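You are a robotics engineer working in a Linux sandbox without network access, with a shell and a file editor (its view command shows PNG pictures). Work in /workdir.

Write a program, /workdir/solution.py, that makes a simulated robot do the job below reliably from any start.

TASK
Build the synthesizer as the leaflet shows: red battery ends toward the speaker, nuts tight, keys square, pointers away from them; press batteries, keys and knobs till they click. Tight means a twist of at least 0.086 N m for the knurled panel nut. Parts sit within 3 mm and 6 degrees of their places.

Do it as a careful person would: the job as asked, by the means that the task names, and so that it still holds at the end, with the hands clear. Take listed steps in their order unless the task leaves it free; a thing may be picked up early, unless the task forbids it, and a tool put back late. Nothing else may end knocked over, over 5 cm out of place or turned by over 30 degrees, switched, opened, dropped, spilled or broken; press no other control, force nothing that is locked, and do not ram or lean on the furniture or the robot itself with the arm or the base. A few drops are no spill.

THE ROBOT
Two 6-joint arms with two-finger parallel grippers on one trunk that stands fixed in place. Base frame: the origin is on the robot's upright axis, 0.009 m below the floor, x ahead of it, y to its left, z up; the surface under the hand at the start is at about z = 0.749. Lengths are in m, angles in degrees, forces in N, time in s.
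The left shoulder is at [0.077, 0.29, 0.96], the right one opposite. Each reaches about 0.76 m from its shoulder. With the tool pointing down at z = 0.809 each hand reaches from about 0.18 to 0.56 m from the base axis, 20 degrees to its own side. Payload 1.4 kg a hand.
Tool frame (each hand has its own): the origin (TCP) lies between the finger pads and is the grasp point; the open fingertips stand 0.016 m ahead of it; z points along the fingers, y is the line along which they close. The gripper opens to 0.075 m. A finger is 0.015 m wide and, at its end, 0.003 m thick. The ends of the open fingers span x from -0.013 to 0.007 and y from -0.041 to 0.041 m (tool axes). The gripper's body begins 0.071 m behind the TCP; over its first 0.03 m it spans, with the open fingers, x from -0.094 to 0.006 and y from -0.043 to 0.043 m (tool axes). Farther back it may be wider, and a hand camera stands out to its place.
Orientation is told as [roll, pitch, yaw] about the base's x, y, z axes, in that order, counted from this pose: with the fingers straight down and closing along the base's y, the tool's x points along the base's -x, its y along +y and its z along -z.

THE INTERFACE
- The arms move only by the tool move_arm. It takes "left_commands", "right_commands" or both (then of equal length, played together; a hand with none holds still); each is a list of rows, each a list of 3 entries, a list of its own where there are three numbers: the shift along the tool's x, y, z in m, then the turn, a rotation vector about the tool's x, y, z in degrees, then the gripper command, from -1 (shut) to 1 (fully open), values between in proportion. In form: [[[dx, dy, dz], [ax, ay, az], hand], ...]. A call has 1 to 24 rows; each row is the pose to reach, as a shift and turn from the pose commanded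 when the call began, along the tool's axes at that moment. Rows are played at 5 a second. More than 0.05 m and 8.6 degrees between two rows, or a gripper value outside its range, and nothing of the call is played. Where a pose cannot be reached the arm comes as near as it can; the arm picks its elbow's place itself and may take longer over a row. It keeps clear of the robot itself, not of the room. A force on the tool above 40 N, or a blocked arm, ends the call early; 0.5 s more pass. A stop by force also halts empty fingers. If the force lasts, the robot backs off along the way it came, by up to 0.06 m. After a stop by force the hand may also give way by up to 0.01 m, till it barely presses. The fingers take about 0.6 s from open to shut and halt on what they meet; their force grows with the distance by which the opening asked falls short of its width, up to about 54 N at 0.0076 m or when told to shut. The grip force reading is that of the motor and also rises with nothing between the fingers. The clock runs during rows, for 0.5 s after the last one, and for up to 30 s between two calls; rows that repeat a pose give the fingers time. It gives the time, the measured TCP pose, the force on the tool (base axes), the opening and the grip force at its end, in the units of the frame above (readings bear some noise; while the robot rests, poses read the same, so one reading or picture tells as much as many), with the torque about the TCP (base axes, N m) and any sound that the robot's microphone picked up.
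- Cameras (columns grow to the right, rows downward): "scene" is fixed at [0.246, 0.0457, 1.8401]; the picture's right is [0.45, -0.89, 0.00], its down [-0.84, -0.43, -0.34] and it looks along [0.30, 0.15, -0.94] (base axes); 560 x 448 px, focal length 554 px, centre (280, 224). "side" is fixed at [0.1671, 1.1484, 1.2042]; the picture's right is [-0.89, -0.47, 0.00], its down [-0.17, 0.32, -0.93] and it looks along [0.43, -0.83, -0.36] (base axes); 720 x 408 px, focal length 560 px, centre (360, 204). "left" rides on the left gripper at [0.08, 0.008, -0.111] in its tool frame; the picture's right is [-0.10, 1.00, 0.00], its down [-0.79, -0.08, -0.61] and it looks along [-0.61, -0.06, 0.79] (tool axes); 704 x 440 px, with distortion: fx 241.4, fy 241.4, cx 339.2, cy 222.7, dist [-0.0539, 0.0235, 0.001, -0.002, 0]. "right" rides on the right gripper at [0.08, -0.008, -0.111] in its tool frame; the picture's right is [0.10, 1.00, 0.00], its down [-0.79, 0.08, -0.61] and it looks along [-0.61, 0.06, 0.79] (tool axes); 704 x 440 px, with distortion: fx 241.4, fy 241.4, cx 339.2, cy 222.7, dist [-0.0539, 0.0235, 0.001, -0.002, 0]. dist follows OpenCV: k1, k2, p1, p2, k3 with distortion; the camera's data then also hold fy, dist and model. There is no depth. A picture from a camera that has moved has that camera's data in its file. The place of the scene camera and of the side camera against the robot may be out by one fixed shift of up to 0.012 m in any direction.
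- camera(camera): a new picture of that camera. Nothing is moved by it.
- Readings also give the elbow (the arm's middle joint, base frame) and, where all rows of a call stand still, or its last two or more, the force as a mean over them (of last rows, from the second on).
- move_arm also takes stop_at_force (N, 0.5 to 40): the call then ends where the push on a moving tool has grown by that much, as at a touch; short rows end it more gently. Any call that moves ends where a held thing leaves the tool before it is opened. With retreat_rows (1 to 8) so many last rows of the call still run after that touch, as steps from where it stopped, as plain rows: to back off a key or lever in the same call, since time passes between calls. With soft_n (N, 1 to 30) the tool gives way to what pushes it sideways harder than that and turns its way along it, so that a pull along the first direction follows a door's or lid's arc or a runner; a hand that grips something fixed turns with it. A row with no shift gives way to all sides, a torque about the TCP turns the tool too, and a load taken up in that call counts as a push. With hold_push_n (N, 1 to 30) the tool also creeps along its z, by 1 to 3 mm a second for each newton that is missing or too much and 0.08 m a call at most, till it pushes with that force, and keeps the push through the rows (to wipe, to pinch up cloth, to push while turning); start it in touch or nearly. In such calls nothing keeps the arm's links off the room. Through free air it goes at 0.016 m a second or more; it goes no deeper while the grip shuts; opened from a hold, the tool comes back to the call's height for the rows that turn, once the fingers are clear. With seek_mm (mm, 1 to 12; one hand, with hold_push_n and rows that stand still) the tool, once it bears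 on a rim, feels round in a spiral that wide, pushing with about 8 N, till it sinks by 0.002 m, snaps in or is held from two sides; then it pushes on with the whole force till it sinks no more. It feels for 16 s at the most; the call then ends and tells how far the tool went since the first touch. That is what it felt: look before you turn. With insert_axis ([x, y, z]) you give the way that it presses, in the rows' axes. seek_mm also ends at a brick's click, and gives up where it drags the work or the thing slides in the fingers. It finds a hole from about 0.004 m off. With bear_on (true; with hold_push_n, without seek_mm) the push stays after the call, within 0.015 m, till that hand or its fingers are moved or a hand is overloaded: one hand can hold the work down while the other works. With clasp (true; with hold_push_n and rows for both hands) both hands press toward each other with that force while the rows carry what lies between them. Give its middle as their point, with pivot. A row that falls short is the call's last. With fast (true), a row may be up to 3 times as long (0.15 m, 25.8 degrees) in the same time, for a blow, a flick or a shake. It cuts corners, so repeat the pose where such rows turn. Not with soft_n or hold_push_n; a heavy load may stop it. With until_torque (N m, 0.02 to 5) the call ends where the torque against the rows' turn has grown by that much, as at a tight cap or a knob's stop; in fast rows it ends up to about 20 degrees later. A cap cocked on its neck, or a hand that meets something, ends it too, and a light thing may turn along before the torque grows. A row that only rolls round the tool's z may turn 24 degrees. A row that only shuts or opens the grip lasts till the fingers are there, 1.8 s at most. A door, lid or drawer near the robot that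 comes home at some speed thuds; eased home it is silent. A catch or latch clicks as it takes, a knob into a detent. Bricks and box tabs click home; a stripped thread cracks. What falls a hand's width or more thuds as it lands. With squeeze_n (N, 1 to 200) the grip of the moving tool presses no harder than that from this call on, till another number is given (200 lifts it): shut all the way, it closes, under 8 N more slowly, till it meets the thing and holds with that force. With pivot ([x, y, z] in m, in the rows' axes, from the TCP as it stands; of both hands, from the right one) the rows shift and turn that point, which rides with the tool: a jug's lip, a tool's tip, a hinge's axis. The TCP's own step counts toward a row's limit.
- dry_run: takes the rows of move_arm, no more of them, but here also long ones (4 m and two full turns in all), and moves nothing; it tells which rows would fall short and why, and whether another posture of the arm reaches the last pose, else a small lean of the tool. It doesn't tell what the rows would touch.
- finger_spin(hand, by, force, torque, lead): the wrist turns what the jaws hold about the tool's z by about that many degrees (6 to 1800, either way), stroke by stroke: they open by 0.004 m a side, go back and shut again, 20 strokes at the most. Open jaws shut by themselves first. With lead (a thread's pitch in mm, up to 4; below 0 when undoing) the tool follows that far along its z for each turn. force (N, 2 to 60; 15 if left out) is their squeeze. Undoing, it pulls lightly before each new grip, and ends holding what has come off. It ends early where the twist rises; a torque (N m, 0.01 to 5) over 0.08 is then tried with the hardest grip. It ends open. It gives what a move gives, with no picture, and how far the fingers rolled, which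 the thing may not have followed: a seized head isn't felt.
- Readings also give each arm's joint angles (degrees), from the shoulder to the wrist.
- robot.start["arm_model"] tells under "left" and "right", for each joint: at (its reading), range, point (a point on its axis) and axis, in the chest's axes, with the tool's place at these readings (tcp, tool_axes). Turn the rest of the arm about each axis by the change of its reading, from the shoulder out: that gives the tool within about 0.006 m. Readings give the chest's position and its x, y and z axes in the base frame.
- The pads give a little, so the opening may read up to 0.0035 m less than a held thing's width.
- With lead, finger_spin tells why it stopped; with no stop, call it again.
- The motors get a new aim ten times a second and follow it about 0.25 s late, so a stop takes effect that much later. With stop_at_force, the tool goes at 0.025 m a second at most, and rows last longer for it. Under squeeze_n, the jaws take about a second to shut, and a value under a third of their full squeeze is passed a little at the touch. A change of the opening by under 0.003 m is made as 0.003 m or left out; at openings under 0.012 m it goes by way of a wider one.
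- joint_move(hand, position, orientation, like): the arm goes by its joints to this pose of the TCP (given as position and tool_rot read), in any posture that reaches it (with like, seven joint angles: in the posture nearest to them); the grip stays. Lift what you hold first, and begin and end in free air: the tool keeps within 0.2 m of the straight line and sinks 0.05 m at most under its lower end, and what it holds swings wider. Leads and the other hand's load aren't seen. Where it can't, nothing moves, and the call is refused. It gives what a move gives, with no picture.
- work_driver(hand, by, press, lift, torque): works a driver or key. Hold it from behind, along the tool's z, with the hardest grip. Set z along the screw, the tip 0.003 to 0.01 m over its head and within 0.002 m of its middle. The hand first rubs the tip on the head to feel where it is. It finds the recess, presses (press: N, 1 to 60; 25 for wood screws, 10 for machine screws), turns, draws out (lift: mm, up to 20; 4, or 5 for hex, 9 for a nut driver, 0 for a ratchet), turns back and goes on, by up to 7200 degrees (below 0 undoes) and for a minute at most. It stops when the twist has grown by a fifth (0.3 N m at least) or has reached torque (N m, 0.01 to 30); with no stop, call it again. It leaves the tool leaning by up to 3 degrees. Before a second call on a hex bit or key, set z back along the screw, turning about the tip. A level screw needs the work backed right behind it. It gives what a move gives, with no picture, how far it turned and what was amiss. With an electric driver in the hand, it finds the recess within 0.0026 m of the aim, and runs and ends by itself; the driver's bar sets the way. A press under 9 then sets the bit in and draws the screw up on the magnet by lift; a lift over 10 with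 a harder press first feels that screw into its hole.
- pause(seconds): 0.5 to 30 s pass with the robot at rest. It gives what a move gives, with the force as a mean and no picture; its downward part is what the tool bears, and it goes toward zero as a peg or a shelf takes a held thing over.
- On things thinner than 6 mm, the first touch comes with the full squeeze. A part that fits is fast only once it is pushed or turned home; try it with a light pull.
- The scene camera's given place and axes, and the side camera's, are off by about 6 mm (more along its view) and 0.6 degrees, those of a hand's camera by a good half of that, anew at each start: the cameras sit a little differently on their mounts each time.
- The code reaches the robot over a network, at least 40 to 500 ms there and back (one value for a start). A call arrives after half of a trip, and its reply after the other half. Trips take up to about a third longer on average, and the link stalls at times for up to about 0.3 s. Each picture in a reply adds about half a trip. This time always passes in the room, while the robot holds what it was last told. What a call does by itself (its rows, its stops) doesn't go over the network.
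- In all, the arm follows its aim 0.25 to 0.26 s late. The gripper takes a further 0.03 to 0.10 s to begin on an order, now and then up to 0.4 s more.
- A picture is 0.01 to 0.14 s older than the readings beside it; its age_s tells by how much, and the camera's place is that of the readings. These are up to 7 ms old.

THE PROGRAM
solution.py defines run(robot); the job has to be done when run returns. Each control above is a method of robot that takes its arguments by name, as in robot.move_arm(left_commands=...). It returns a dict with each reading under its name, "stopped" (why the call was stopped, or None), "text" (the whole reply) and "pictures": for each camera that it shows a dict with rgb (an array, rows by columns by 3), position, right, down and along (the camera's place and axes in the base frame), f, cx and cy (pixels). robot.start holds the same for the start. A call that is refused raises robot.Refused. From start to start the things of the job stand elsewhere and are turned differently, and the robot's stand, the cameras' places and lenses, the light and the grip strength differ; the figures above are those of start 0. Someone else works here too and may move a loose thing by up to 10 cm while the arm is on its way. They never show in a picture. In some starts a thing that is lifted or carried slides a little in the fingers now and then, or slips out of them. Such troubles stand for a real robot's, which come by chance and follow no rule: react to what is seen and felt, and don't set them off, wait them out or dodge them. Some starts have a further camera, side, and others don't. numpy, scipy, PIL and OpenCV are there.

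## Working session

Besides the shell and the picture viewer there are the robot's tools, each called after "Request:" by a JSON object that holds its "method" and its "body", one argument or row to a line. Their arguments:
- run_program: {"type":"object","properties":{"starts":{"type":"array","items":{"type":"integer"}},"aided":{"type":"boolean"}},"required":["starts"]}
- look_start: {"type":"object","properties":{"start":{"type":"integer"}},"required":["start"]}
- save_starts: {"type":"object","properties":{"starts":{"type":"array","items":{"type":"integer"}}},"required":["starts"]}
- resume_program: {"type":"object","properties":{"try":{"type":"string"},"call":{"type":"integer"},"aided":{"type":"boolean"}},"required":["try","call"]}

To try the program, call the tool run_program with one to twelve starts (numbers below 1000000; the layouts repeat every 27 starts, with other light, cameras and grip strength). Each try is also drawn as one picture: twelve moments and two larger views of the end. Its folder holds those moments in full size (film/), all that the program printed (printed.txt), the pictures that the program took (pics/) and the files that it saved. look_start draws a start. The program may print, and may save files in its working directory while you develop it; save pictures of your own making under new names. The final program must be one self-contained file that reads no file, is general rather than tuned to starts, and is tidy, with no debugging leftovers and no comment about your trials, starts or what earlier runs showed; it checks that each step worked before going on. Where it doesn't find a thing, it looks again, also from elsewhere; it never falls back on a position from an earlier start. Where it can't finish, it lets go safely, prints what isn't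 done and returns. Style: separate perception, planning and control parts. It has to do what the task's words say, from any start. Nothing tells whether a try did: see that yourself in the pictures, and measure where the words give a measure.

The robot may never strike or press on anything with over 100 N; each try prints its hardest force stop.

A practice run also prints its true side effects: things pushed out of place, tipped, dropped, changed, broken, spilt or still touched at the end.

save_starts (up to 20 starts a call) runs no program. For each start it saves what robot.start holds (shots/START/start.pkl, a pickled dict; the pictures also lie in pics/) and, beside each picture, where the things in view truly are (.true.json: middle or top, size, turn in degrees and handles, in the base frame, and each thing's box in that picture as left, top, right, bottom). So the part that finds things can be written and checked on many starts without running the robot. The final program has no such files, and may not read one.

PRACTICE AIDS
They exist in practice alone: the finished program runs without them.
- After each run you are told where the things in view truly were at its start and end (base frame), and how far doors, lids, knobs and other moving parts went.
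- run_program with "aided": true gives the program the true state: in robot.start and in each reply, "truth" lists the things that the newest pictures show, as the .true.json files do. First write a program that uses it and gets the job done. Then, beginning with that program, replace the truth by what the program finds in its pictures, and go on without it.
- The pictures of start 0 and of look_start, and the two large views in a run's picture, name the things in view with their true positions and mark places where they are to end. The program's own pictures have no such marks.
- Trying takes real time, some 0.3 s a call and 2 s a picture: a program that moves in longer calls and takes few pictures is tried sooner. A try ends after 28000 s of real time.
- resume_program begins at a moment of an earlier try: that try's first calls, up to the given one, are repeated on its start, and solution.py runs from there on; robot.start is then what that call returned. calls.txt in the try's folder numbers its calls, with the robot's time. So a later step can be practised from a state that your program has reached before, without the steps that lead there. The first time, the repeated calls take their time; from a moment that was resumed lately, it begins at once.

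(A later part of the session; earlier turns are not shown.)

```bash
cd /workdir && cat parts/a_geometry.py parts/b_shapes.py
```

```text
"""Builds the synthesizer kit with two arms, guided by the hand cameras.

Parts of this file: geometry, shapes, perception, planning, control, the job.
Lengths are in mm and angles in degrees; poses are 4x4 matrices, and a twist
is a small change of pose (three mm, three radians).
"""
import contextlib
import functools
import itertools
from collections import namedtuple

import cv2
import numpy as np
from numpy.linalg import LinAlgError, inv, norm
from scipy.linalg import block_diag
from scipy.spatial import ConvexHull
from scipy.spatial.transform import Rotation

# =============================================================================
# Geometry
# =============================================================================

X, Y, Z = range(3)
UP = np.array([0.0, 0.0, 1.0])
FINGERS_DOWN = np.diag([-1.0, 1.0, -1.0, 1.0])


def pose(rotation, position=(0, 0, 0)):
    result = np.eye(4)
    result[:3, :3], result[:3, 3] = rotation, position
    return result


def shift(x=0.0, y=0.0, z=0.0):
    """A translation; arrays give a stack of them."""
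    offset = np.stack(np.broadcast_arrays(x, y, z), -1)
    result = np.tile(np.eye(4), offset.shape[:-1] + (1, 1))
    result[..., :3, 3] = offset
    return result


def turn(axis, degrees):
    """A rotation about X, Y or Z; an array of angles gives a stack of them."""
    angle = np.radians(degrees)
    i, j = (axis + 1) % 3, (axis + 2) % 3
    result = np.tile(np.eye(4), np.shape(angle) + (1, 1))
    result[..., i, i] = result[..., j, j] = np.cos(angle)
    result[..., j, i], result[..., i, j] = np.sin(angle), -np.sin(angle)
    return result


def combine(*stacks):
    """All products of one pose from each stack."""
    result = np.eye(4)[None]
    for stack in stacks:
        result = (result[:, None] @ np.reshape(stack, (1, -1, 4, 4))).reshape(-1, 4, 4)
    return result


def carry(frame, points):
    """Points given in a frame (or in each of a stack), in that frame's parent."""
    return np.atleast_2d(points) @ np.swapaxes(frame[..., :3, :3], -1, -2) + frame[..., None, :3, 3]


def unit(vectors):
    return vectors / np.maximum(norm(vectors, axis=-1, keepdims=True), 1e-12)


def moved(frame, twist):
    return frame @ pose(Rotation.from_rotvec(twist[3:]).as_matrix(), twist[:3])


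def twist_between(first, second):
    change = inv(first) @ second
    return np.r_[change[:3, 3], Rotation.from_matrix(change[:3, :3]).as_rotvec()]


def adjoint(frame):
    """The matrix that takes a twist from a frame into its parent."""
    rotation, (x, y, z) = frame[:3, :3], frame[:3, 3]
    result = np.zeros((6, 6))
    result[:3, :3] = result[3:, 3:] = rotation
    result[:3, 3:] = np.array([[0, -z, y], [z, 0, -x], [-y, x, 0]]) @ rotation
    return result


def doubt(mm, degrees, frame=np.eye(4)):
    """Covariance of a frame's own twist, from deviations along its parent's axes."""
    axes = adjoint(pose(frame[:3, :3].T))
    return axes @ np.diag(np.r_[np.ones(3) * mm, np.radians(np.ones(3) * degrees)] ** 2) @ axes.T


def heading(vector):
    return np.degrees(np.arctan2(vector[..., Y], vector[..., X]))


def lean(frame):
    """Angle between a frame's z and its parent's."""
    return np.degrees(np.arccos(np.clip(frame[..., Z, Z], -1, 1)))


def wrapped(degrees, period=360):
    return (degrees + period / 2) % period - period / 2


def aligned(frame, own, wanted):
    """The frame turned in place, the shortest way, so that direction own becomes wanted."""
    rotation = Rotation.align_vectors([wanted], [own])[0].as_matrix()
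    return pose(rotation @ frame[:3, :3], frame[:3, 3])


def apart(first, second, reach):
    """How far apart two poses lie, seen from above, at that distance along their x."""
    ends = [[-reach, 0, 0], [reach, 0, 0]]
    return norm((carry(first, ends) - carry(second, ends))[..., :2], axis=-1).max(-1)


def flat_under(frame):
    """The level pose at height zero with the frame's place and heading."""
    return shift(*frame[:2, 3]) @ turn(Z, heading(frame[:3, X]))


SHOULDERS = {"left": np.array([60.0, 300.0, 960.0]), "right": np.array([60.0, -300.0, 960.0])}
JOINT_AXES = (Z, Y, Y, Y, X, Z)
LINKS = np.array([[0, 0, 0], [20, 0, 0], [0, 0, 264], [-60, 0, 245], [0, 0, 74], [0, 0, 0], [44, 0, 166.3]])
LINK_MASSES = np.array([0, 1.5, 1.0, 0.45, 0.4, 0.7])
LINK_CENTRES = np.array([[0, 0, 0], [0, 0, 130], [-50, 0, 120], [0, 0, 60], [0, 0, 20], [0, 0, 70]])


def joint_frames(side, joints):
    """The frames of the six joints and, last, of the tool."""
    frame, frames = shift(*SHOULDERS[side]), []
    for link, axis, angle in zip(shift(*LINKS.T), JOINT_AXES + (Z,), [*joints, 0]):
        frame = frame @ link @ turn(axis, angle)
        frames.append(frame)
    return np.array(frames)


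def joint_twists(frames):
    """Columns: the twist in the base frame for one radian of each joint."""
    axes = frames[range(6), :3, JOINT_AXES]
    return np.c_[np.cross(frames[:6, :3, 3], axes), axes].T


def gravity_torques(frames):
    """What the arm's own weight does to each joint, in N m."""
    weights = -9.81 * LINK_MASSES[:, None] * UP
    wrenches = np.c_[weights, np.cross(carry(frames[:6], LINK_CENTRES[:, None])[:, 0], weights)]
    return (joint_twists(frames).T * np.cumsum(wrenches[::-1], 0)[::-1]).sum(1) / 1000


def solve_joints(side, tool):
    """Joint angles for a tool pose or a stack of them; NaN where out of reach."""
    wrist = carry(tool, -LINKS[6])[..., 0, :] - SHOULDERS[side]
    swing = heading(wrist)
    local = turn(Z, -swing) @ tool
    pitch = np.arctan2(local[..., X, Z], local[..., Z, Z]) % (2 * np.pi)
    out = norm(wrist[..., :2], axis=-1) - LINKS[1, X] - LINKS[4, Z] * np.sin(pitch)
    up = wrist[..., Z] - LINKS[4, Z] * np.cos(pitch)
    upper, fore = norm(LINKS[2]), norm(LINKS[3])
    cosine = (out ** 2 + up ** 2 - upper ** 2 - fore ** 2) / (2 * upper * fore)
    bend = np.arccos(np.where(abs(cosine) <= 1, cosine, np.nan))
    shoulder = np.arctan2(out, up) - np.arctan2(fore * np.sin(bend), upper + fore * cosine)
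    elbow = bend + np.arctan2(-LINKS[3, X], LINKS[3, Z])
    sideways = -np.arcsin(np.clip(local[..., Y, Z], -1, 1))
    roll = np.arctan2(local[..., Y, X], local[..., Y, Y])
    return np.degrees(np.stack([np.radians(swing), shoulder, elbow, pitch - shoulder - elbow, sideways, roll], -1))
# =============================================================================
# Shapes: the kit, the trays and the gripper as sets of convex solids
# =============================================================================

COLOURS = {
    "wood": (120, 78, 60), "black": (45, 45, 48), "white": (235, 235, 230), "red": (200, 58, 50),
    "yellow": (215, 190, 45), "green": (65, 145, 76), "blue": (55, 90, 185), "teal": (72, 168, 133),
    "slate": (60, 60, 66), "pale": (190, 190, 185), "pine": (225, 200, 160), "felt": (119, 115, 112),
    "rubber": (20, 20, 20), None: (np.nan,) * 3}


class Solid:
    """The convex hull of points. Its silhouette shows in pictures, with creases also its sharp edges."""

    def __init__(self, points, colour=None, creases=False, weight=1.0):
        self.points = np.array(points, float)
        self.colour = colour
        hull = ConvexHull(self.points)
        planes = hull.equations
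        self.planes = planes[np.unique(planes.round(3) + 0.0, axis=0, return_index=True)[1]]
        pairs = np.c_[np.repeat(np.arange(len(planes)), 3), hull.neighbors.ravel()]
        corners = np.stack([np.roll(hull.simplices, k, 1) for k in (-1, -2)], -1).reshape(-1, 2)
        cosine = planes[pairs, :3].prod(1).sum(1)
        keep = (pairs[:, 0] < pairs[:, 1]) & (cosine < 0.9999) & (weight > 0)
        if np.ptp(self.points[:, Z]) < 0.4:
            keep &= (planes[pairs, Z] > 0.99).any(1)
            creases = True
        self.edges, self.sides = self.points[corners[keep]], planes[pairs[keep]]
        self.sharp = (cosine[keep] < 0.6) & creases
        self.weights = np.full(keep.sum(), weight)

    def hit(self, eye, rays):
        """How many ray lengths from the eye each ray enters; inf where it misses."""
        slope = rays @ self.planes[:, :3].T + 1e-12
        reach = -(self.planes[:, :3] @ eye + self.planes[:, 3]) / slope
        enter = np.where(slope < 0, reach, -np.inf).max(1)
        leave = np.where(slope > 0, reach, np.inf).min(1)
        return np.where((enter > 0) & (enter < leave), enter, np.inf)


def in_bounds(points, cloud, margin):
    return ((points > cloud.min(0) - margin) & (points < cloud.max(0) + margin)).all(1)


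class Shape:
    def __init__(self, solids):
        self.solids = solids
        self.points, self.edges, self.sides, self.sharp, self.weights = (
            np.concatenate([getattr(solid, field) for solid in solids])
            for field in ("points", "edges", "sides", "sharp", "weights"))
        self.centres = np.array([solid.points.mean(0) for solid in solids])
        self.radii = np.array([norm(s.points - c, axis=1).max() for s, c in zip(solids, self.centres)])
        self.radius = norm(self.points, axis=1).max()

    def cast(self, eye, rays, depth, colour):
        """Enters into depth and colour where this shape is the nearest that the rays meet."""
        towards = self.centres - eye
        near = (towards @ unit(rays).T) ** 2 > ((towards ** 2).sum(1) - self.radii ** 2)[:, None]
        for index in np.flatnonzero(near.any(1)):
            which = np.flatnonzero(near[index])
            reach = self.solids[index].hit(eye, rays[which])
            nearer = reach < depth[which]
            depth[which[nearer]] = reach[nearer]
            colour[which[nearer]] = COLOURS[self.solids[index].colour]

    def distance(self, points, most):
        """About how far each point lies outside the shape, up to most; below zero inside it."""
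        result = np.full(len(points), float(most))
        near = np.flatnonzero(in_bounds(points, self.points, most))
        nearby = points[near]
        for solid in self.solids if len(near) else []:
            which = near[in_bounds(nearby, solid.points, most)]
            result[which] = np.minimum(result[which], (points[which] @ solid.planes[:, :3].T + solid.planes[:, 3]).max(1))
        return result


def block(x, y, length, width, bottom, top, colour=None, bevel=0.0, **style):
    half = np.array([length, width, top - bottom]) / 2
    corners = np.array(list(itertools.product((-1, 1), repeat=3)))
    points = np.vstack([corners * (half - bevel * (1 - axis)) for axis in np.eye(3)])
    return Solid(points + [x, y, (top + bottom) / 2], colour, **style)


def lathe(x, y, profile, colour=None, facets=20, **style):
    """An upright round solid from (radius, height) pairs."""
    circle = turn(Z, np.arange(facets) * 360 / facets)[:, :3, X] * 1.008
    return Solid(np.vstack([circle * radius + [x, y, z] for radius, z in profile]), colour, **style)


def drum(x, y, radius, bottom, top, colour=None, **style):
    return lathe(x, y, [(radius, bottom), (radius, top)], colour, **style)


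STUDS = (-118, 118)
HOLDERS = (-70, -8)
SPEAKER_RING = 68
KEY_PLACES = [(x, -14) for x in (-80, -40, 0, 40, 80)]
KNOB_PLACES = {"red": (-60, 13), "yellow": (-20, 13), "green": (20, 13), "blue": (60, 13)}
TRAY_HEIGHT = 8

# Where the parts belong in the plinth's frame, in the leaflet's order.
SEATS = [*shift(HOLDERS, 0, 28.7), shift(SPEAKER_RING, 0, 28.2), shift(z=42.3), shift(z=51.7), *shift(STUDS, 0, 61.2),
         *(shift(x, y, 63.2) for x, y in [*KNOB_PLACES.values(), *KEY_PLACES])]
SYMMETRIES = {"battery": turn(X, range(-30, 31, 10)), "speaker": turn(Z, range(0, 360, 15)),
              "nut": turn(Z, range(0, 360, 15)), "key": turn(Z, range(0, 360, 90))}
# Heights over a seat: at which a part touches nothing yet, and below which it has entered.
CLEAR_OF_SEAT = {"battery": 16, "speaker": 12, "board": 28, "panel": 20, "nut": 16, "knob": 17, "key": 15}
SUNK_IN = {"battery": 6.3, "speaker": 3, "board": 5, "panel": 5.5, "nut": 6.5, "knob": 5.5, "key": 3.5}
LONG_KINDS = ("tray", "plinth", "board", "panel")
CLICKING = ("battery", "knob", "key")
ON_STEMS = ("nut", "knob", "key")
NUT_PITCH, NUT_TRAVEL, NUT_TWIST, STROKE = 0.7, 5, 0.15, 94


def plinth_shape():
    solids = [block(0, 0, 260, 79.5, 0.5, 18, "wood", bevel=2, weight=0.5),
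              drum(SPEAKER_RING, 0, 14.9, 18, 22.3, "black"), drum(SPEAKER_RING, 0, 12.4, 22.3, 22.35, weight=0.3)]
    for x in STUDS:
        solids += [drum(x, 0, 5.4, 18, 41.5, facets=6), lathe(x, 0, [(2.35, 41.5), (2.35, 64.3), (1.3, 65.3)])]
    for x in HOLDERS:
        solids += [block(x, -25, 55.6, 14.5, 18, 18.1, "white"), block(x - 19.2, -25, 9.4, 2.4, 18, 18.2, "black"),
                   block(x + 19.2, -25, 9.4, 2.4, 18, 18.2, "red"), block(x + 19.2, -25, 2.4, 9.4, 18, 18.2, "red"),
                   block(x, 0, 55.6, 16.8, 18, 20.4, "black")]
        solids += [block(x + along, y, 5.8, 2.7, 18, 29.3, "black") for along in (-17, 17) for y in (-9.1, 9.1)]
        solids += [block(x + along, 0, 2.5, 9.3, 18, 32.3) for along in (-27.6, 27.6)]
    return Shape(solids)


def board_shape():
    solids = [block(0, 0, 252, 58, 0, 1.8, "green", weight=0.6)]
    for x in STUDS:
        solids += [drum(x, 0, 5.9, 1.8, 9.3, creases=True), drum(x, 0, 2.8, 9.3, 9.35)]
    for x, y in KEY_PLACES:
        solids += [block(x, y, 13.6, 13.6, 1.8, 9, "black"), lathe(x, y, [(3, 9), (3, 21.9), (1.5, 23.4)], "pale")]
    for x, y in KNOB_PLACES.values():
        solids += [block(x, y, 12.5, 12.5, 1.8, 8.8, "blue"), lathe(x, y, [(2.9, 8.8), (2.9, 22.7), (1.5, 24.1)])]
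    return Shape(solids)


def panel_shape():
    solids = [block(0, 0, 251.9, 57.9, 0, 3, "slate", weight=0.6)]
    solids += [drum(x, 0, 2.75, 3, 3.05) for x in STUDS] + [drum(x, y, 4.2, 3, 3.05) for x, y in KEY_PLACES]
    for colour, (x, y) in KNOB_PLACES.items():
        solids += [drum(x, y, 12.7, 3, 3.03, colour), drum(x, y, 9.7, 3, 3.06, "slate"), drum(x, y, 4.2, 3, 3.1)]
    return Shape(solids)


def battery_shape():
    """It lies along x, the red end ahead."""
    standing = [drum(0, 0, 7.1, -25, 12.3, "teal"), lathe(0, 0, [(7.1, 12.3), (7.1, 22.8), (6, 23.8)], "red")]
    return Shape([Solid(carry(turn(Y, 90), solid.points), solid.colour) for solid in standing])


def speaker_shape():
    return Shape([drum(0, 0, 11, -10, 1), drum(0, 0, 20, 1, 10), drum(0, 0, 17.5, 10, 10.05, "black")])


def nut_shape():
    """The knurled head, the collar under it and both ends of the bore."""
    return Shape([drum(0, 0, 8.25, -2.4, 6.3, creases=True), drum(0, 0, 5, -6.5, -2.4), drum(0, 0, 2.5, -6.55, -6.1),
                  drum(0, 0, 5, 6.3, 6.32, "pale", weight=0), drum(0, 0, 2.5, 6.3, 6.35, "black", weight=2.5)])


def key_shape():
    corners = [drum(x, y, 1.85, -4.4, 6.6, facets=12).points for x in (-7.1, 7.1) for y in (-7.1, 7.1)]
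    return Shape([Solid(np.vstack(corners), "white", creases=True), drum(0, 0, 5, -6.5, -4.4, "white", weight=0)])


def knob_shape(colour):
    """The body, and on it the pointer along y."""
    return Shape([lathe(0, 0, [(8.7, -8), (8.15, 7.9)], colour, creases=True),
                  block(0, 4, 2.65, 8.2, 8, 8.15, "black" if colour == "yellow" else "white", weight=2)])


def tray_shape(side):
    """Its felt floor and the wooden rests for the parts."""
    floor, pine = TRAY_HEIGHT, {"colour": "pine", "weight": 0.5}
    solids = [block(0, 0, 273, 260.5, 0, floor, creases=True, weight=0.3),
              block(0, 0, 264, 251, floor, floor + 0.05, "felt", weight=0.3)]
    if side == "right":
        return Shape(solids + [block(93.6, y, 48, 6.7, floor, 18, **pine) for y in (-100.7, 100.7)])
    solids += [block(49, y, 41, 7.2, floor, 18, **pine) for y in (-75.5, 75.5)]
    solids += [drum(-60.2, -90.5, 16.8, floor, 11.7, **pine), drum(-60.2, -90.5, 11.7, 11.7, 11.75, weight=0.5)]
    for y in (78.7, -7.1):
        solids += [block(-85.1, y, 11, 44, floor, 10.8, **pine)]
        solids += [block(-85.1 + a, y + b, 3, 6, floor, 18.3, **pine) for a in (-9, 9) for b in (-17, 17)]
    return Shape(solids)


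# A finger from tip to root: z, front x, back x, inner y and outer y from the pad's plane.
FINGER = np.array([[14, 5.6, -5, 0, 2.7], [-12, 5.3, -27.8, 0.5, 7.5],
                   [-51.4, 5.9, -65, 3.9, 23.1], [-66, 5.7, -65, 2.8, 23.6]])
FINGERTIP = 14.5


@functools.cache
def finger_shape(opening):
    def section(index, sign):
        z, front, back, inner, outer = FINGER[index]
        return [(x, sign * (opening / 2 + y), z)
                for x, y in ((front, inner), (back, inner), (front, outer), (back, 0.7 * outer))]
    solids = [Solid(section(k, sign) + section(k + 1, sign), "rubber", weight=k < 2)
              for sign in (-1, 1) for k in range(3)]
    return Shape(solids + [block(-44, 0, 100, 100, -95, -64, "rubber", weight=0),
                           drum(-44, 0, 35, -260, -95, "rubber", facets=8, weight=0)])


def hand_points(openings):
    """Points all over the gripper and its camera for each opening, and the room that each point should keep."""
    heights = np.array([FINGERTIP, 12, 9, 5, 0, -6, -13, -21, -30, -40, -50])
    front, back, inner, outer = (np.interp(-heights, -FINGER[:, 0], column) for column in FINGER.T[1:])
    edges = ((front, inner), (back, inner), (front, outer), (back, 0.7 * outer), ((front + back) / 2, 0.9 * outer))
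    finger = np.vstack([np.c_[x, y, heights] for x, y in edges]) + np.multiply.outer(openings, [[0, 0.5, 0]])
    rest = np.array([*itertools.product((-110, -95, -80), np.linspace(-43, 43, 6), [-71]), (55, 0, -118),
                     *itertools.product((-62, -40, -17, 6), (-43, 43), [-71]),
                     *itertools.product((74, 88, 102), (-20, -7, 7, 20), [-108])])
    points = np.concatenate([finger, finger * [1, -1, 1], np.broadcast_to(rest, finger.shape[:-2] + rest.shape)], -2)
    return points, 0.055 * (FINGERTIP - points[..., Z])
```

```bash
cd /workdir && cat parts/e_find.py
```

```text
# =============================================================================
# Perception 3: finding things whose place is not known
# =============================================================================

SEARCHED = np.array([[140, -540], [880, 880]])
ON_FLOOR = ((3, 3, 0.4), (0.3, 0.3, 12))
PROPPED = ((3, 3, 3), (10, 10, 12))
AROUND = 9 * np.array([[0, 0, 1], [1, 0, 1], [-1, 0, 1], [0, 1, 1], [0, -1, 1]])
RESTS = {"board": (14, doubt((10, 10, 7), (7, 5, 3))), "panel": (14, doubt((10, 10, 7), (6, 2, 3)))}

# How a kind stands out from above: weights of log red, green and blue, length, width, height.
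Look = namedtuple("Look", "tint length width height")
DARK = (-0.33, -0.33, -0.33)
LOOKS = {
    "tray": [Look((-1, 0, 0.3), 264, 250, 8)],
    "plinth": [Look((0, -0.6, -0.4), 262, 82, 14)],
    "board": [Look((-1, 1, 0), 252, 58, 20)],
    "panel": [Look(DARK, 252, 60, 20)],
    "speaker": [Look(DARK, 33, 33, 22)],
    "battery": [Look((-1, 1, 0), 38, 15, 12)],
    "red knob": [Look((1, -1, 0), 20, 20, 12)],
    "yellow knob": [Look((0.3, 0.7, -1), 20, 20, 12)],
    "green knob": [Look((-0.7, 1, -0.3), 20, 20, 12)],
    "blue knob": [Look((-0.7, -0.3, 1), 20, 20, 12)],
    "key": [Look((-0.3, 0, 1.3), 20, 20, 14)],
    "nut": [Look(DARK, 6, 6, 21), Look(DARK, 6, 6, 13), Look((-2, 0, 2), 16, 16, 10), Look(DARK, 16, 16, 12),
            Look((0, 0, 1), 16, 16, 16)]}


def slopes_from_above(views, tint, height, cell):
    """The direction in which a tint grows sharply, on a level grid, averaged over views; and the grid's corner."""
    eyes = np.array([camera[:2, 3] for _, camera in views])
    low, high = np.maximum(eyes.min(0) - 430, SEARCHED[0]), np.minimum(eyes.max(0) + 430, SEARCHED[1])
    x, y = np.meshgrid(*(np.arange(a + 1.5 * cell, b, 4 * cell) for a, b in zip(low, high)), indexing="ij")
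    total, count = 0, 0.05
    for picture, camera in views:
        points = carry(inv(camera), np.dstack([x, y, np.full(x.shape, height)]))
        weight = cv2.erode(picture.shows(points) * ((camera[Z, 3] - height) / norm(points, axis=2)) ** 4,
                           cv2.getStructuringElement(cv2.MORPH_CROSS, (3, 3)))
        weight, pixels = (cv2.resize(a.astype(np.float32), None, fx=4, fy=4) for a in (weight, picture.project(points)))
        value = cv2.GaussianBlur(picture.sample(pixels, picture.log_blur(1.0) @ np.float32(tint)), (0, 0), 0.8)
        along_x, along_y = np.gradient(value)
        total = total + np.array([along_x, along_y]) * (weight / (cv2.magnitude(along_x, along_y) + 0.05))
        count = count + weight
    return total / count, low


def candidates(views, look, table, most):
    """The places on the table that stand out with this look on all four sides, as (merit, pose), best first."""
    cell = 4 if look.length > 100 else 1.5
    slopes, corner = slopes_from_above(views, look.tint, table[Z, 3] + look.height, cell)
    rows, columns = slopes.shape[1:]
    half = np.array([look.length, look.width]) / 2 / cell
    border = int(norm(half)) + 2
    slopes = np.pad(slopes, ((0, 0), (border, border), (border, border)))
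    best, best_yaw = np.zeros((2, rows, columns), np.float32)
    for yaw in [0] if look.length == look.width else range(-90, 90, 3 if look.length > 100 else 15):
        sides = []
        for quarter in range(4):
            out, along = turn(Z, yaw + 90 * quarter)[:2, :2].T.astype(np.float32)
            inward = cv2.dilate(-out[X] * slopes[X] - out[Y] * slopes[Y], np.ones((3, 3) if half[0] > 3 else (1, 1)))
            marks = np.linspace(-0.85, 0.85, 7) if look.length > 100 else np.linspace(-0.4, 0.4, 3)
            offsets = np.rint(border + out * half[quarter % 2] + np.outer(marks, along) * half[1 - quarter % 2])
            sides.append(sum(inward[i:i + rows, j:j + columns] for i, j in offsets.astype(int)) / len(marks))
        merit = np.sqrt(np.sqrt(np.prod(np.maximum(sides, 0.02), 0)))
        best_yaw[merit > best] = yaw
        best = np.maximum(best, merit)
    peaks = np.argwhere((best >= cv2.dilate(best, np.ones((13, 13)))) & (best > 0.08))
    peaks = sorted(map(tuple, peaks), key=lambda peak: -best[peak])[:most]
    return [(best[peak], table @ shift(*corner + np.multiply(peak, cell)) @ turn(Z, best_yaw[peak])) for peak in peaks]


def clearness(view, points):
    """Grows with the share of the points that a view shows, and with their nearness."""
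    points = carry(inv(view.camera), points)
    return (view.picture.shows(points) / np.sqrt(norm(points, axis=1))).mean()


def nearest_views(views, point):
    """The three nearest of the views that show a point with its surroundings."""
    views = [view for view in views if view.picture.shows(carry(inv(view.camera), point + AROUND)).all()]
    return sorted(views, key=lambda view: norm(view.camera[:3, 3] - point))[:3]


def resting_ways(kind):
    """The ways in which a small part may rest: orientation, deviations, and how much less likely it is."""
    headings, halves = turn(Z, np.arange(0, 360, 45)), turn(Z, np.arange(0, 180, 30))
    upright = turn(Z, [0, 30, 60] if kind == "key" else [0])
    if kind == "battery":
        ways = [(combine(turn(Z, [0, 180]), shift(6)), PROPPED, 0)]
    elif kind == "speaker":
        ways = [(upright, ON_FLOOR, 0), (upright, PROPPED, 0.03), (combine(headings, turn(Y, 45)), PROPPED, 0.03),
                (combine(headings, turn(Y, 90)), ON_FLOOR, 0.1), (combine(turn(Y, 180)), ON_FLOOR, 0.15)]
    else:
        ways = [(upright, ON_FLOOR, 0), (combine(headings if kind == "nut" else halves, turn(Y, 90)), ON_FLOOR, 0.04),
                (combine(headings, turn(Y, 35), turn(Z, [0, 45] if kind == "key" else 0)), PROPPED, 0.06)]
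        ways += [(combine(turn(Y, 180)), ON_FLOOR, 0.1), (combine(headings, turn(Y, 52)), ON_FLOOR, 0.05)] * (kind == "nut")
    return [(rest, deviations, handicap) for rests, deviations, handicap in ways for rest in rests]


Sighting = namedtuple("Sighting", "score place spread")


class Finder:
    """Tries shapes at the candidate places and keeps what fits the pictures best."""
    LEAST, SURE = 0.33, 0.45

    def __init__(self, scene):
        self.scene = scene
        self.mistaken = []

    def long_thing(self, body, shots, rise=0):
        """Finds a tray, the plinth, the board or the panel, even before the arms' errors are known."""
        scene = self.scene
        body.parent = None
        views = [scene.recall(shot) for shot in shots]
        groups = [[index] for index in range(len(shots))]
        groups += [[index for index, shot in enumerate(shots) if shot.side == side] for side in SHOULDERS]
        height, spread = RESTS.get(body.kind, (0, doubt((12, 12, 0), (0, 0, 3))))
        rivals = [tray.pose[:3, 3] for tray in scene.trays if tray.parent and body.kind == "tray"]
        trials = []
        for group in filter(None, groups):
            found = candidates([views[index] for index in group], LOOKS[body.kind][0], shift(z=rise) @ scene.table.pose, 4)
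            for merit, place in found:
                marks = carry(place @ shift(z=height), body.shape.centres)
                nearest = sorted(group, key=lambda index: -clearness(views[index], marks))[:3]
                trials += [(merit, shots[index], inv(scene.table.pose) @ place) for index in nearest
                           if all(norm(place[:3, 3] - rival) > 200 for rival in rivals)]
        best = (0.5, None, None)
        for count, (_, shot, place) in enumerate(sorted(trials, key=lambda trial: -trial[0])):
            if count >= 8 and best[0] > 0.66:
                break
            scene.recall(shot)
            for local in combine(place, shift(z=height), turn(Z, [0, 90, -90] if body.kind == "tray" else [0, 180])):
                if body.kind != "tray" or local[X, X] > 0.7:
                    fit = scene.measure(shot, body.put(scene.table, local, spread))
                    best = max(best, (fit.score - 0.6 * max(0.45 - fit.share, 0), shot, local), key=lambda trial: trial[0])
        body.parent = None
        if best[1]:
            scene.recall(best[1])
            scene.track(best[1], body.put(scene.table, best[2], spread))
        return bool(best[1])

    def examine(self, part, shape, views, place, spread):
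        """Fits one guess to each of the views in turn."""
        scores, slack = [], doubt(0.8, 0.2)
        for picture, camera in views:
            expected, others = inv(camera) @ place, self.scene.placed(camera, part)
            fit = locate(picture, shape, others, expected, spread + slack)
            scores.append(fit.score * min(fit.share / 0.5, 1) * min(likeness(picture, shape, fit.view, others) + 0.3, 1))
            if part.kind == "nut":
                ends = fit.view @ turn(X, [0, 180])
                scores[-1] += 0.3 * sum(self.bore([View(picture, np.eye(4))], end, part) for end in ends)
            if np.mean(scores) < 0.15:
                break
            if fit.score > 0.25:
                gain = spread @ inv(np.eye(6) + fit.information @ (spread + slack))
                place = moved(place, gain @ (fit.information @ twist_between(expected, fit.view) + fit.pull))
                spread = spread - gain @ fit.information @ spread
        return Sighting(sum(scores) / max(len(views), 1), place, (spread + spread.T) / 2)

    def identify(self, part, views, spot):
        """How well a small part fits near a spot, resting in the likeliest way."""
        views = nearest_views(views, spot[:3, 3])
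        shape = Shape(part.shape.solids[:1]) if part.kind == "knob" else part.shape
        floors = self.scene.floor(spot[:3, 3] + 1.7 * AROUND, part)
        uneven = np.ptp(floors) > 2
        best = Sighting(0, spot, None)
        for rest, deviations, handicap in resting_ways(part.kind):
            if deviations is PROPPED and not uneven and part.shape.radius < 15:
                continue
            for floor in (floors.min(), floors.max()) if uneven and deviations is ON_FLOOR else [floors.min()]:
                place = spot @ rest
                place[Z, 3] = floor - carry(rest, shape.points)[:, Z].min()
                trial = self.examine(part, shape, views, place, doubt(*deviations, place))
                sunk = 6 - self.scene.gaps(trial.place[None, :3, 3], 6, part)[0]
                best = max(best, trial._replace(score=trial.score - handicap - 0.1 * sunk), key=lambda sighting: sighting.score)
        return best._replace(place=self.oriented(part, views, best.place))

    def oriented(self, part, views, place):
        """Settles what the outline leaves open: which end is red or has the bore, and where the pointer is."""
        if part.kind == "battery":
            end_for_end = place @ shift(-12.7) @ turn(Z, 180)
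            if self.redness(views, end_for_end) > self.redness(views, place) + 0.15:
                place = end_for_end
            return aligned(shift(*place[:3, 3]) @ turn(Z, heading(place[:3, X])), place[:3, X] * [1, 1, 0], place[:3, X])
        if part.kind in ("key", "knob"):
            likely = 0.3 * UP + 0.03 * part.pose[:3, Z]
            place = max(place, place @ turn(X, 180), key=lambda end: (
                likely @ end[:3, Z] - self.bore(views, end, part) + (part.kind == "knob") * self.stripe(views, end, part).max()))
        if part.kind == "knob":
            place = place @ turn(Z, 5 * self.stripe(views, place, part).argmax())
            place = self.examine(part, part.shape, views, place, doubt(0.3, (0.3, 0.3, 6))).place
        return place

    @staticmethod
    def redness(views, place):
        """How red the front end of a battery at this place shows."""
        ends = [(picture, carry(inv(camera) @ place, [[15, 0, 2], [18, 0, 2], [21, 0, 2]])) for picture, camera in views]
        colours = [picture.sample(picture.project(end)[None])[0] * picture.shows(end)[:, None] for picture, end in ends]
        return sum(np.log((red + 25) / (green + 25)).mean() for red, green, _ in map(np.transpose, colours)) / max(len(views), 1)

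    @staticmethod
    def circles(views, place, radii, height):
        """For each view of a part's top face: how squarely it is seen, and its colours along circles."""
        points = np.multiply.outer(radii, turn(Z, np.arange(0, 360, 5))[:, :3, Y]) + height * UP
        for picture, camera in views:
            facing = unit(carry(inv(place), camera[:3, 3])[0] - height * UP)[Z]
            if facing > 0.2:
                yield (facing - 0.2) / 0.75, picture.sample(picture.project(carry(inv(camera) @ place, points)))

    def bore(self, views, end, part):
        """Above zero if the middle of this end of a part is dark, below zero if it is plain."""
        radii, top = (1.4, 4.3 if part.kind == "nut" else 6), part.shape.points[:, Z].max()
        gain, heights = (3, top + np.linspace(-2.2, 2.2, 5)) if part.kind == "key" else (1, [top])
        return max(sum(weight * np.clip(gain * np.diff(np.log(np.median(colours.max(2), axis=1) + 10))[0] - 0.3, -0.3, 0.6)
                       for weight, colours in self.circles(views, end, radii, height)) for height in heights)

    def stripe(self, views, end, knob):
        """For each direction on this end of a knob: above zero if it shows the pointer."""
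        channel, sign = int(knob.name == "red knob"), -1 if knob.name == "yellow knob" else 1
        rings = [(weight, sign * np.log(colours[..., channel] + 20).mean(0))
                 for weight, colours in self.circles(views, end, (3.5, 5, 6.5), 8.1)]
        return sum((weight * (ring - np.median(ring) - 0.5) for weight, ring in rings), np.zeros(72))

    def sightings(self, part, views, count, near, rise):
        """Tries a small part at the spots that look most like it, lying that high above the table."""
        scene, found = self.scene, []
        spots = sum((candidates(views, look, shift(z=rise) @ scene.table.pose, 100) for look in LOOKS[part.name]), [])
        if near is not None:
            spots.append((0.6, shift(*near[:2], rise) @ scene.table.pose))
        if not spots:
            return found
        centres = np.array([spot[:3, 3] for _, spot in spots])
        heights = np.max([scene.floor(centres + offset) for offset in AROUND], 0) - centres[:, Z]
        merits = np.array([merit for merit, _ in spots]) - 0.3 * (abs(heights) > TRAY_HEIGHT + 2)
        merits[scene.occupied(centres, 10)] = 0
        if near is not None:
            merits -= np.minimum(norm((centres - near)[:, :2], axis=1) / 600, 0.2)
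        merits -= 0.12 * np.minimum(sum(norm((centres - wrong)[:, :2], axis=1) < 12 for wrong in self.mistaken), 2)
        while len(found) < count + 8 and merits.max() > 0.15:
            best = merits.argmax()
            sighting = self.identify(part, views, spots[best][1])
            found.append(sighting._replace(score=sighting.score + 0.4 * (merits[best] - 0.55)))
            merits[norm(centres - centres[best], axis=1) < (8 if sighting.score > self.SURE else 4)] = 0
            if len(found) > count + len(LOOKS[part.name]) and sum(each.score > self.SURE for each in found) >= count:
                break
        return found

    def confirm(self, part, views, guess):
        """How well a part fits where it is expected; that counts for more than a fit elsewhere."""
        views = nearest_views(views, guess[:3, 3])
        score, place, spread = self.examine(part, part.shape, views, guess, doubt(1.5, (3, 3, 6), guess))
        return Sighting(1.2 * score, self.oriented(part, views, place) if part.kind in ("knob", "battery") else place, spread)

    def neighbours(self, part, views):
        """Brings up to date where the small parts around a part lie."""
        scene = self.scene
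        for other in scene.known(part):
            was, gap = other.local, part.shape.distance(carry(inv(part.pose), other.pose[:3, 3]), 50)[0]
            if other.kind not in LONG_KINDS and other.parent is scene.table and gap < 50:
                score, place, _ = self.confirm(other, views, other.pose)
                if score > self.SURE:
                    other.local = inv(scene.table.pose) @ place
                elif nearest_views(views, place[:3, 3]) and not self.small_parts([other], views):
                    other.put(scene.table, was, doubt(*ON_FLOOR, was))

    def small_parts(self, parts, views, guesses=()):
        """Finds parts that are all alike; guesses are poses at which the first of them is expected."""
        scene, part, missing = self.scene, parts[0], list(parts)
        near = part.pose[:3, 3] if part.parent else None
        for each in parts:
            each.parent = None
        found = self.sightings(part, views, len(parts), near, 0)
        found += [self.confirm(part, views, guess) for guess in guesses]
        if sum(sighting.score > self.SURE for sighting in found) < len(parts):
            top = scene.layers()[0]
            rise = top.shape.solids[0].points[:, Z].max() + top.local[Z, 3] - 4
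            # The bare stems there look much like nuts.
            found += [sighting._replace(score=sighting.score - 0.2 * (part.kind == "nut"))
                      for sighting in self.sightings(part, views, 1, near, rise)]
        for score, place, spread in sorted(found, key=lambda sighting: -sighting.score):
            if missing and score > self.LEAST and not scene.occupied(place[:3, 3], 13):
                spread = spread + doubt((2, 2, 0.3), (0.3, 0.3, 3), place)
                missing.pop(0).put(scene.table, inv(scene.table.pose) @ place, spread)
        return not missing
```

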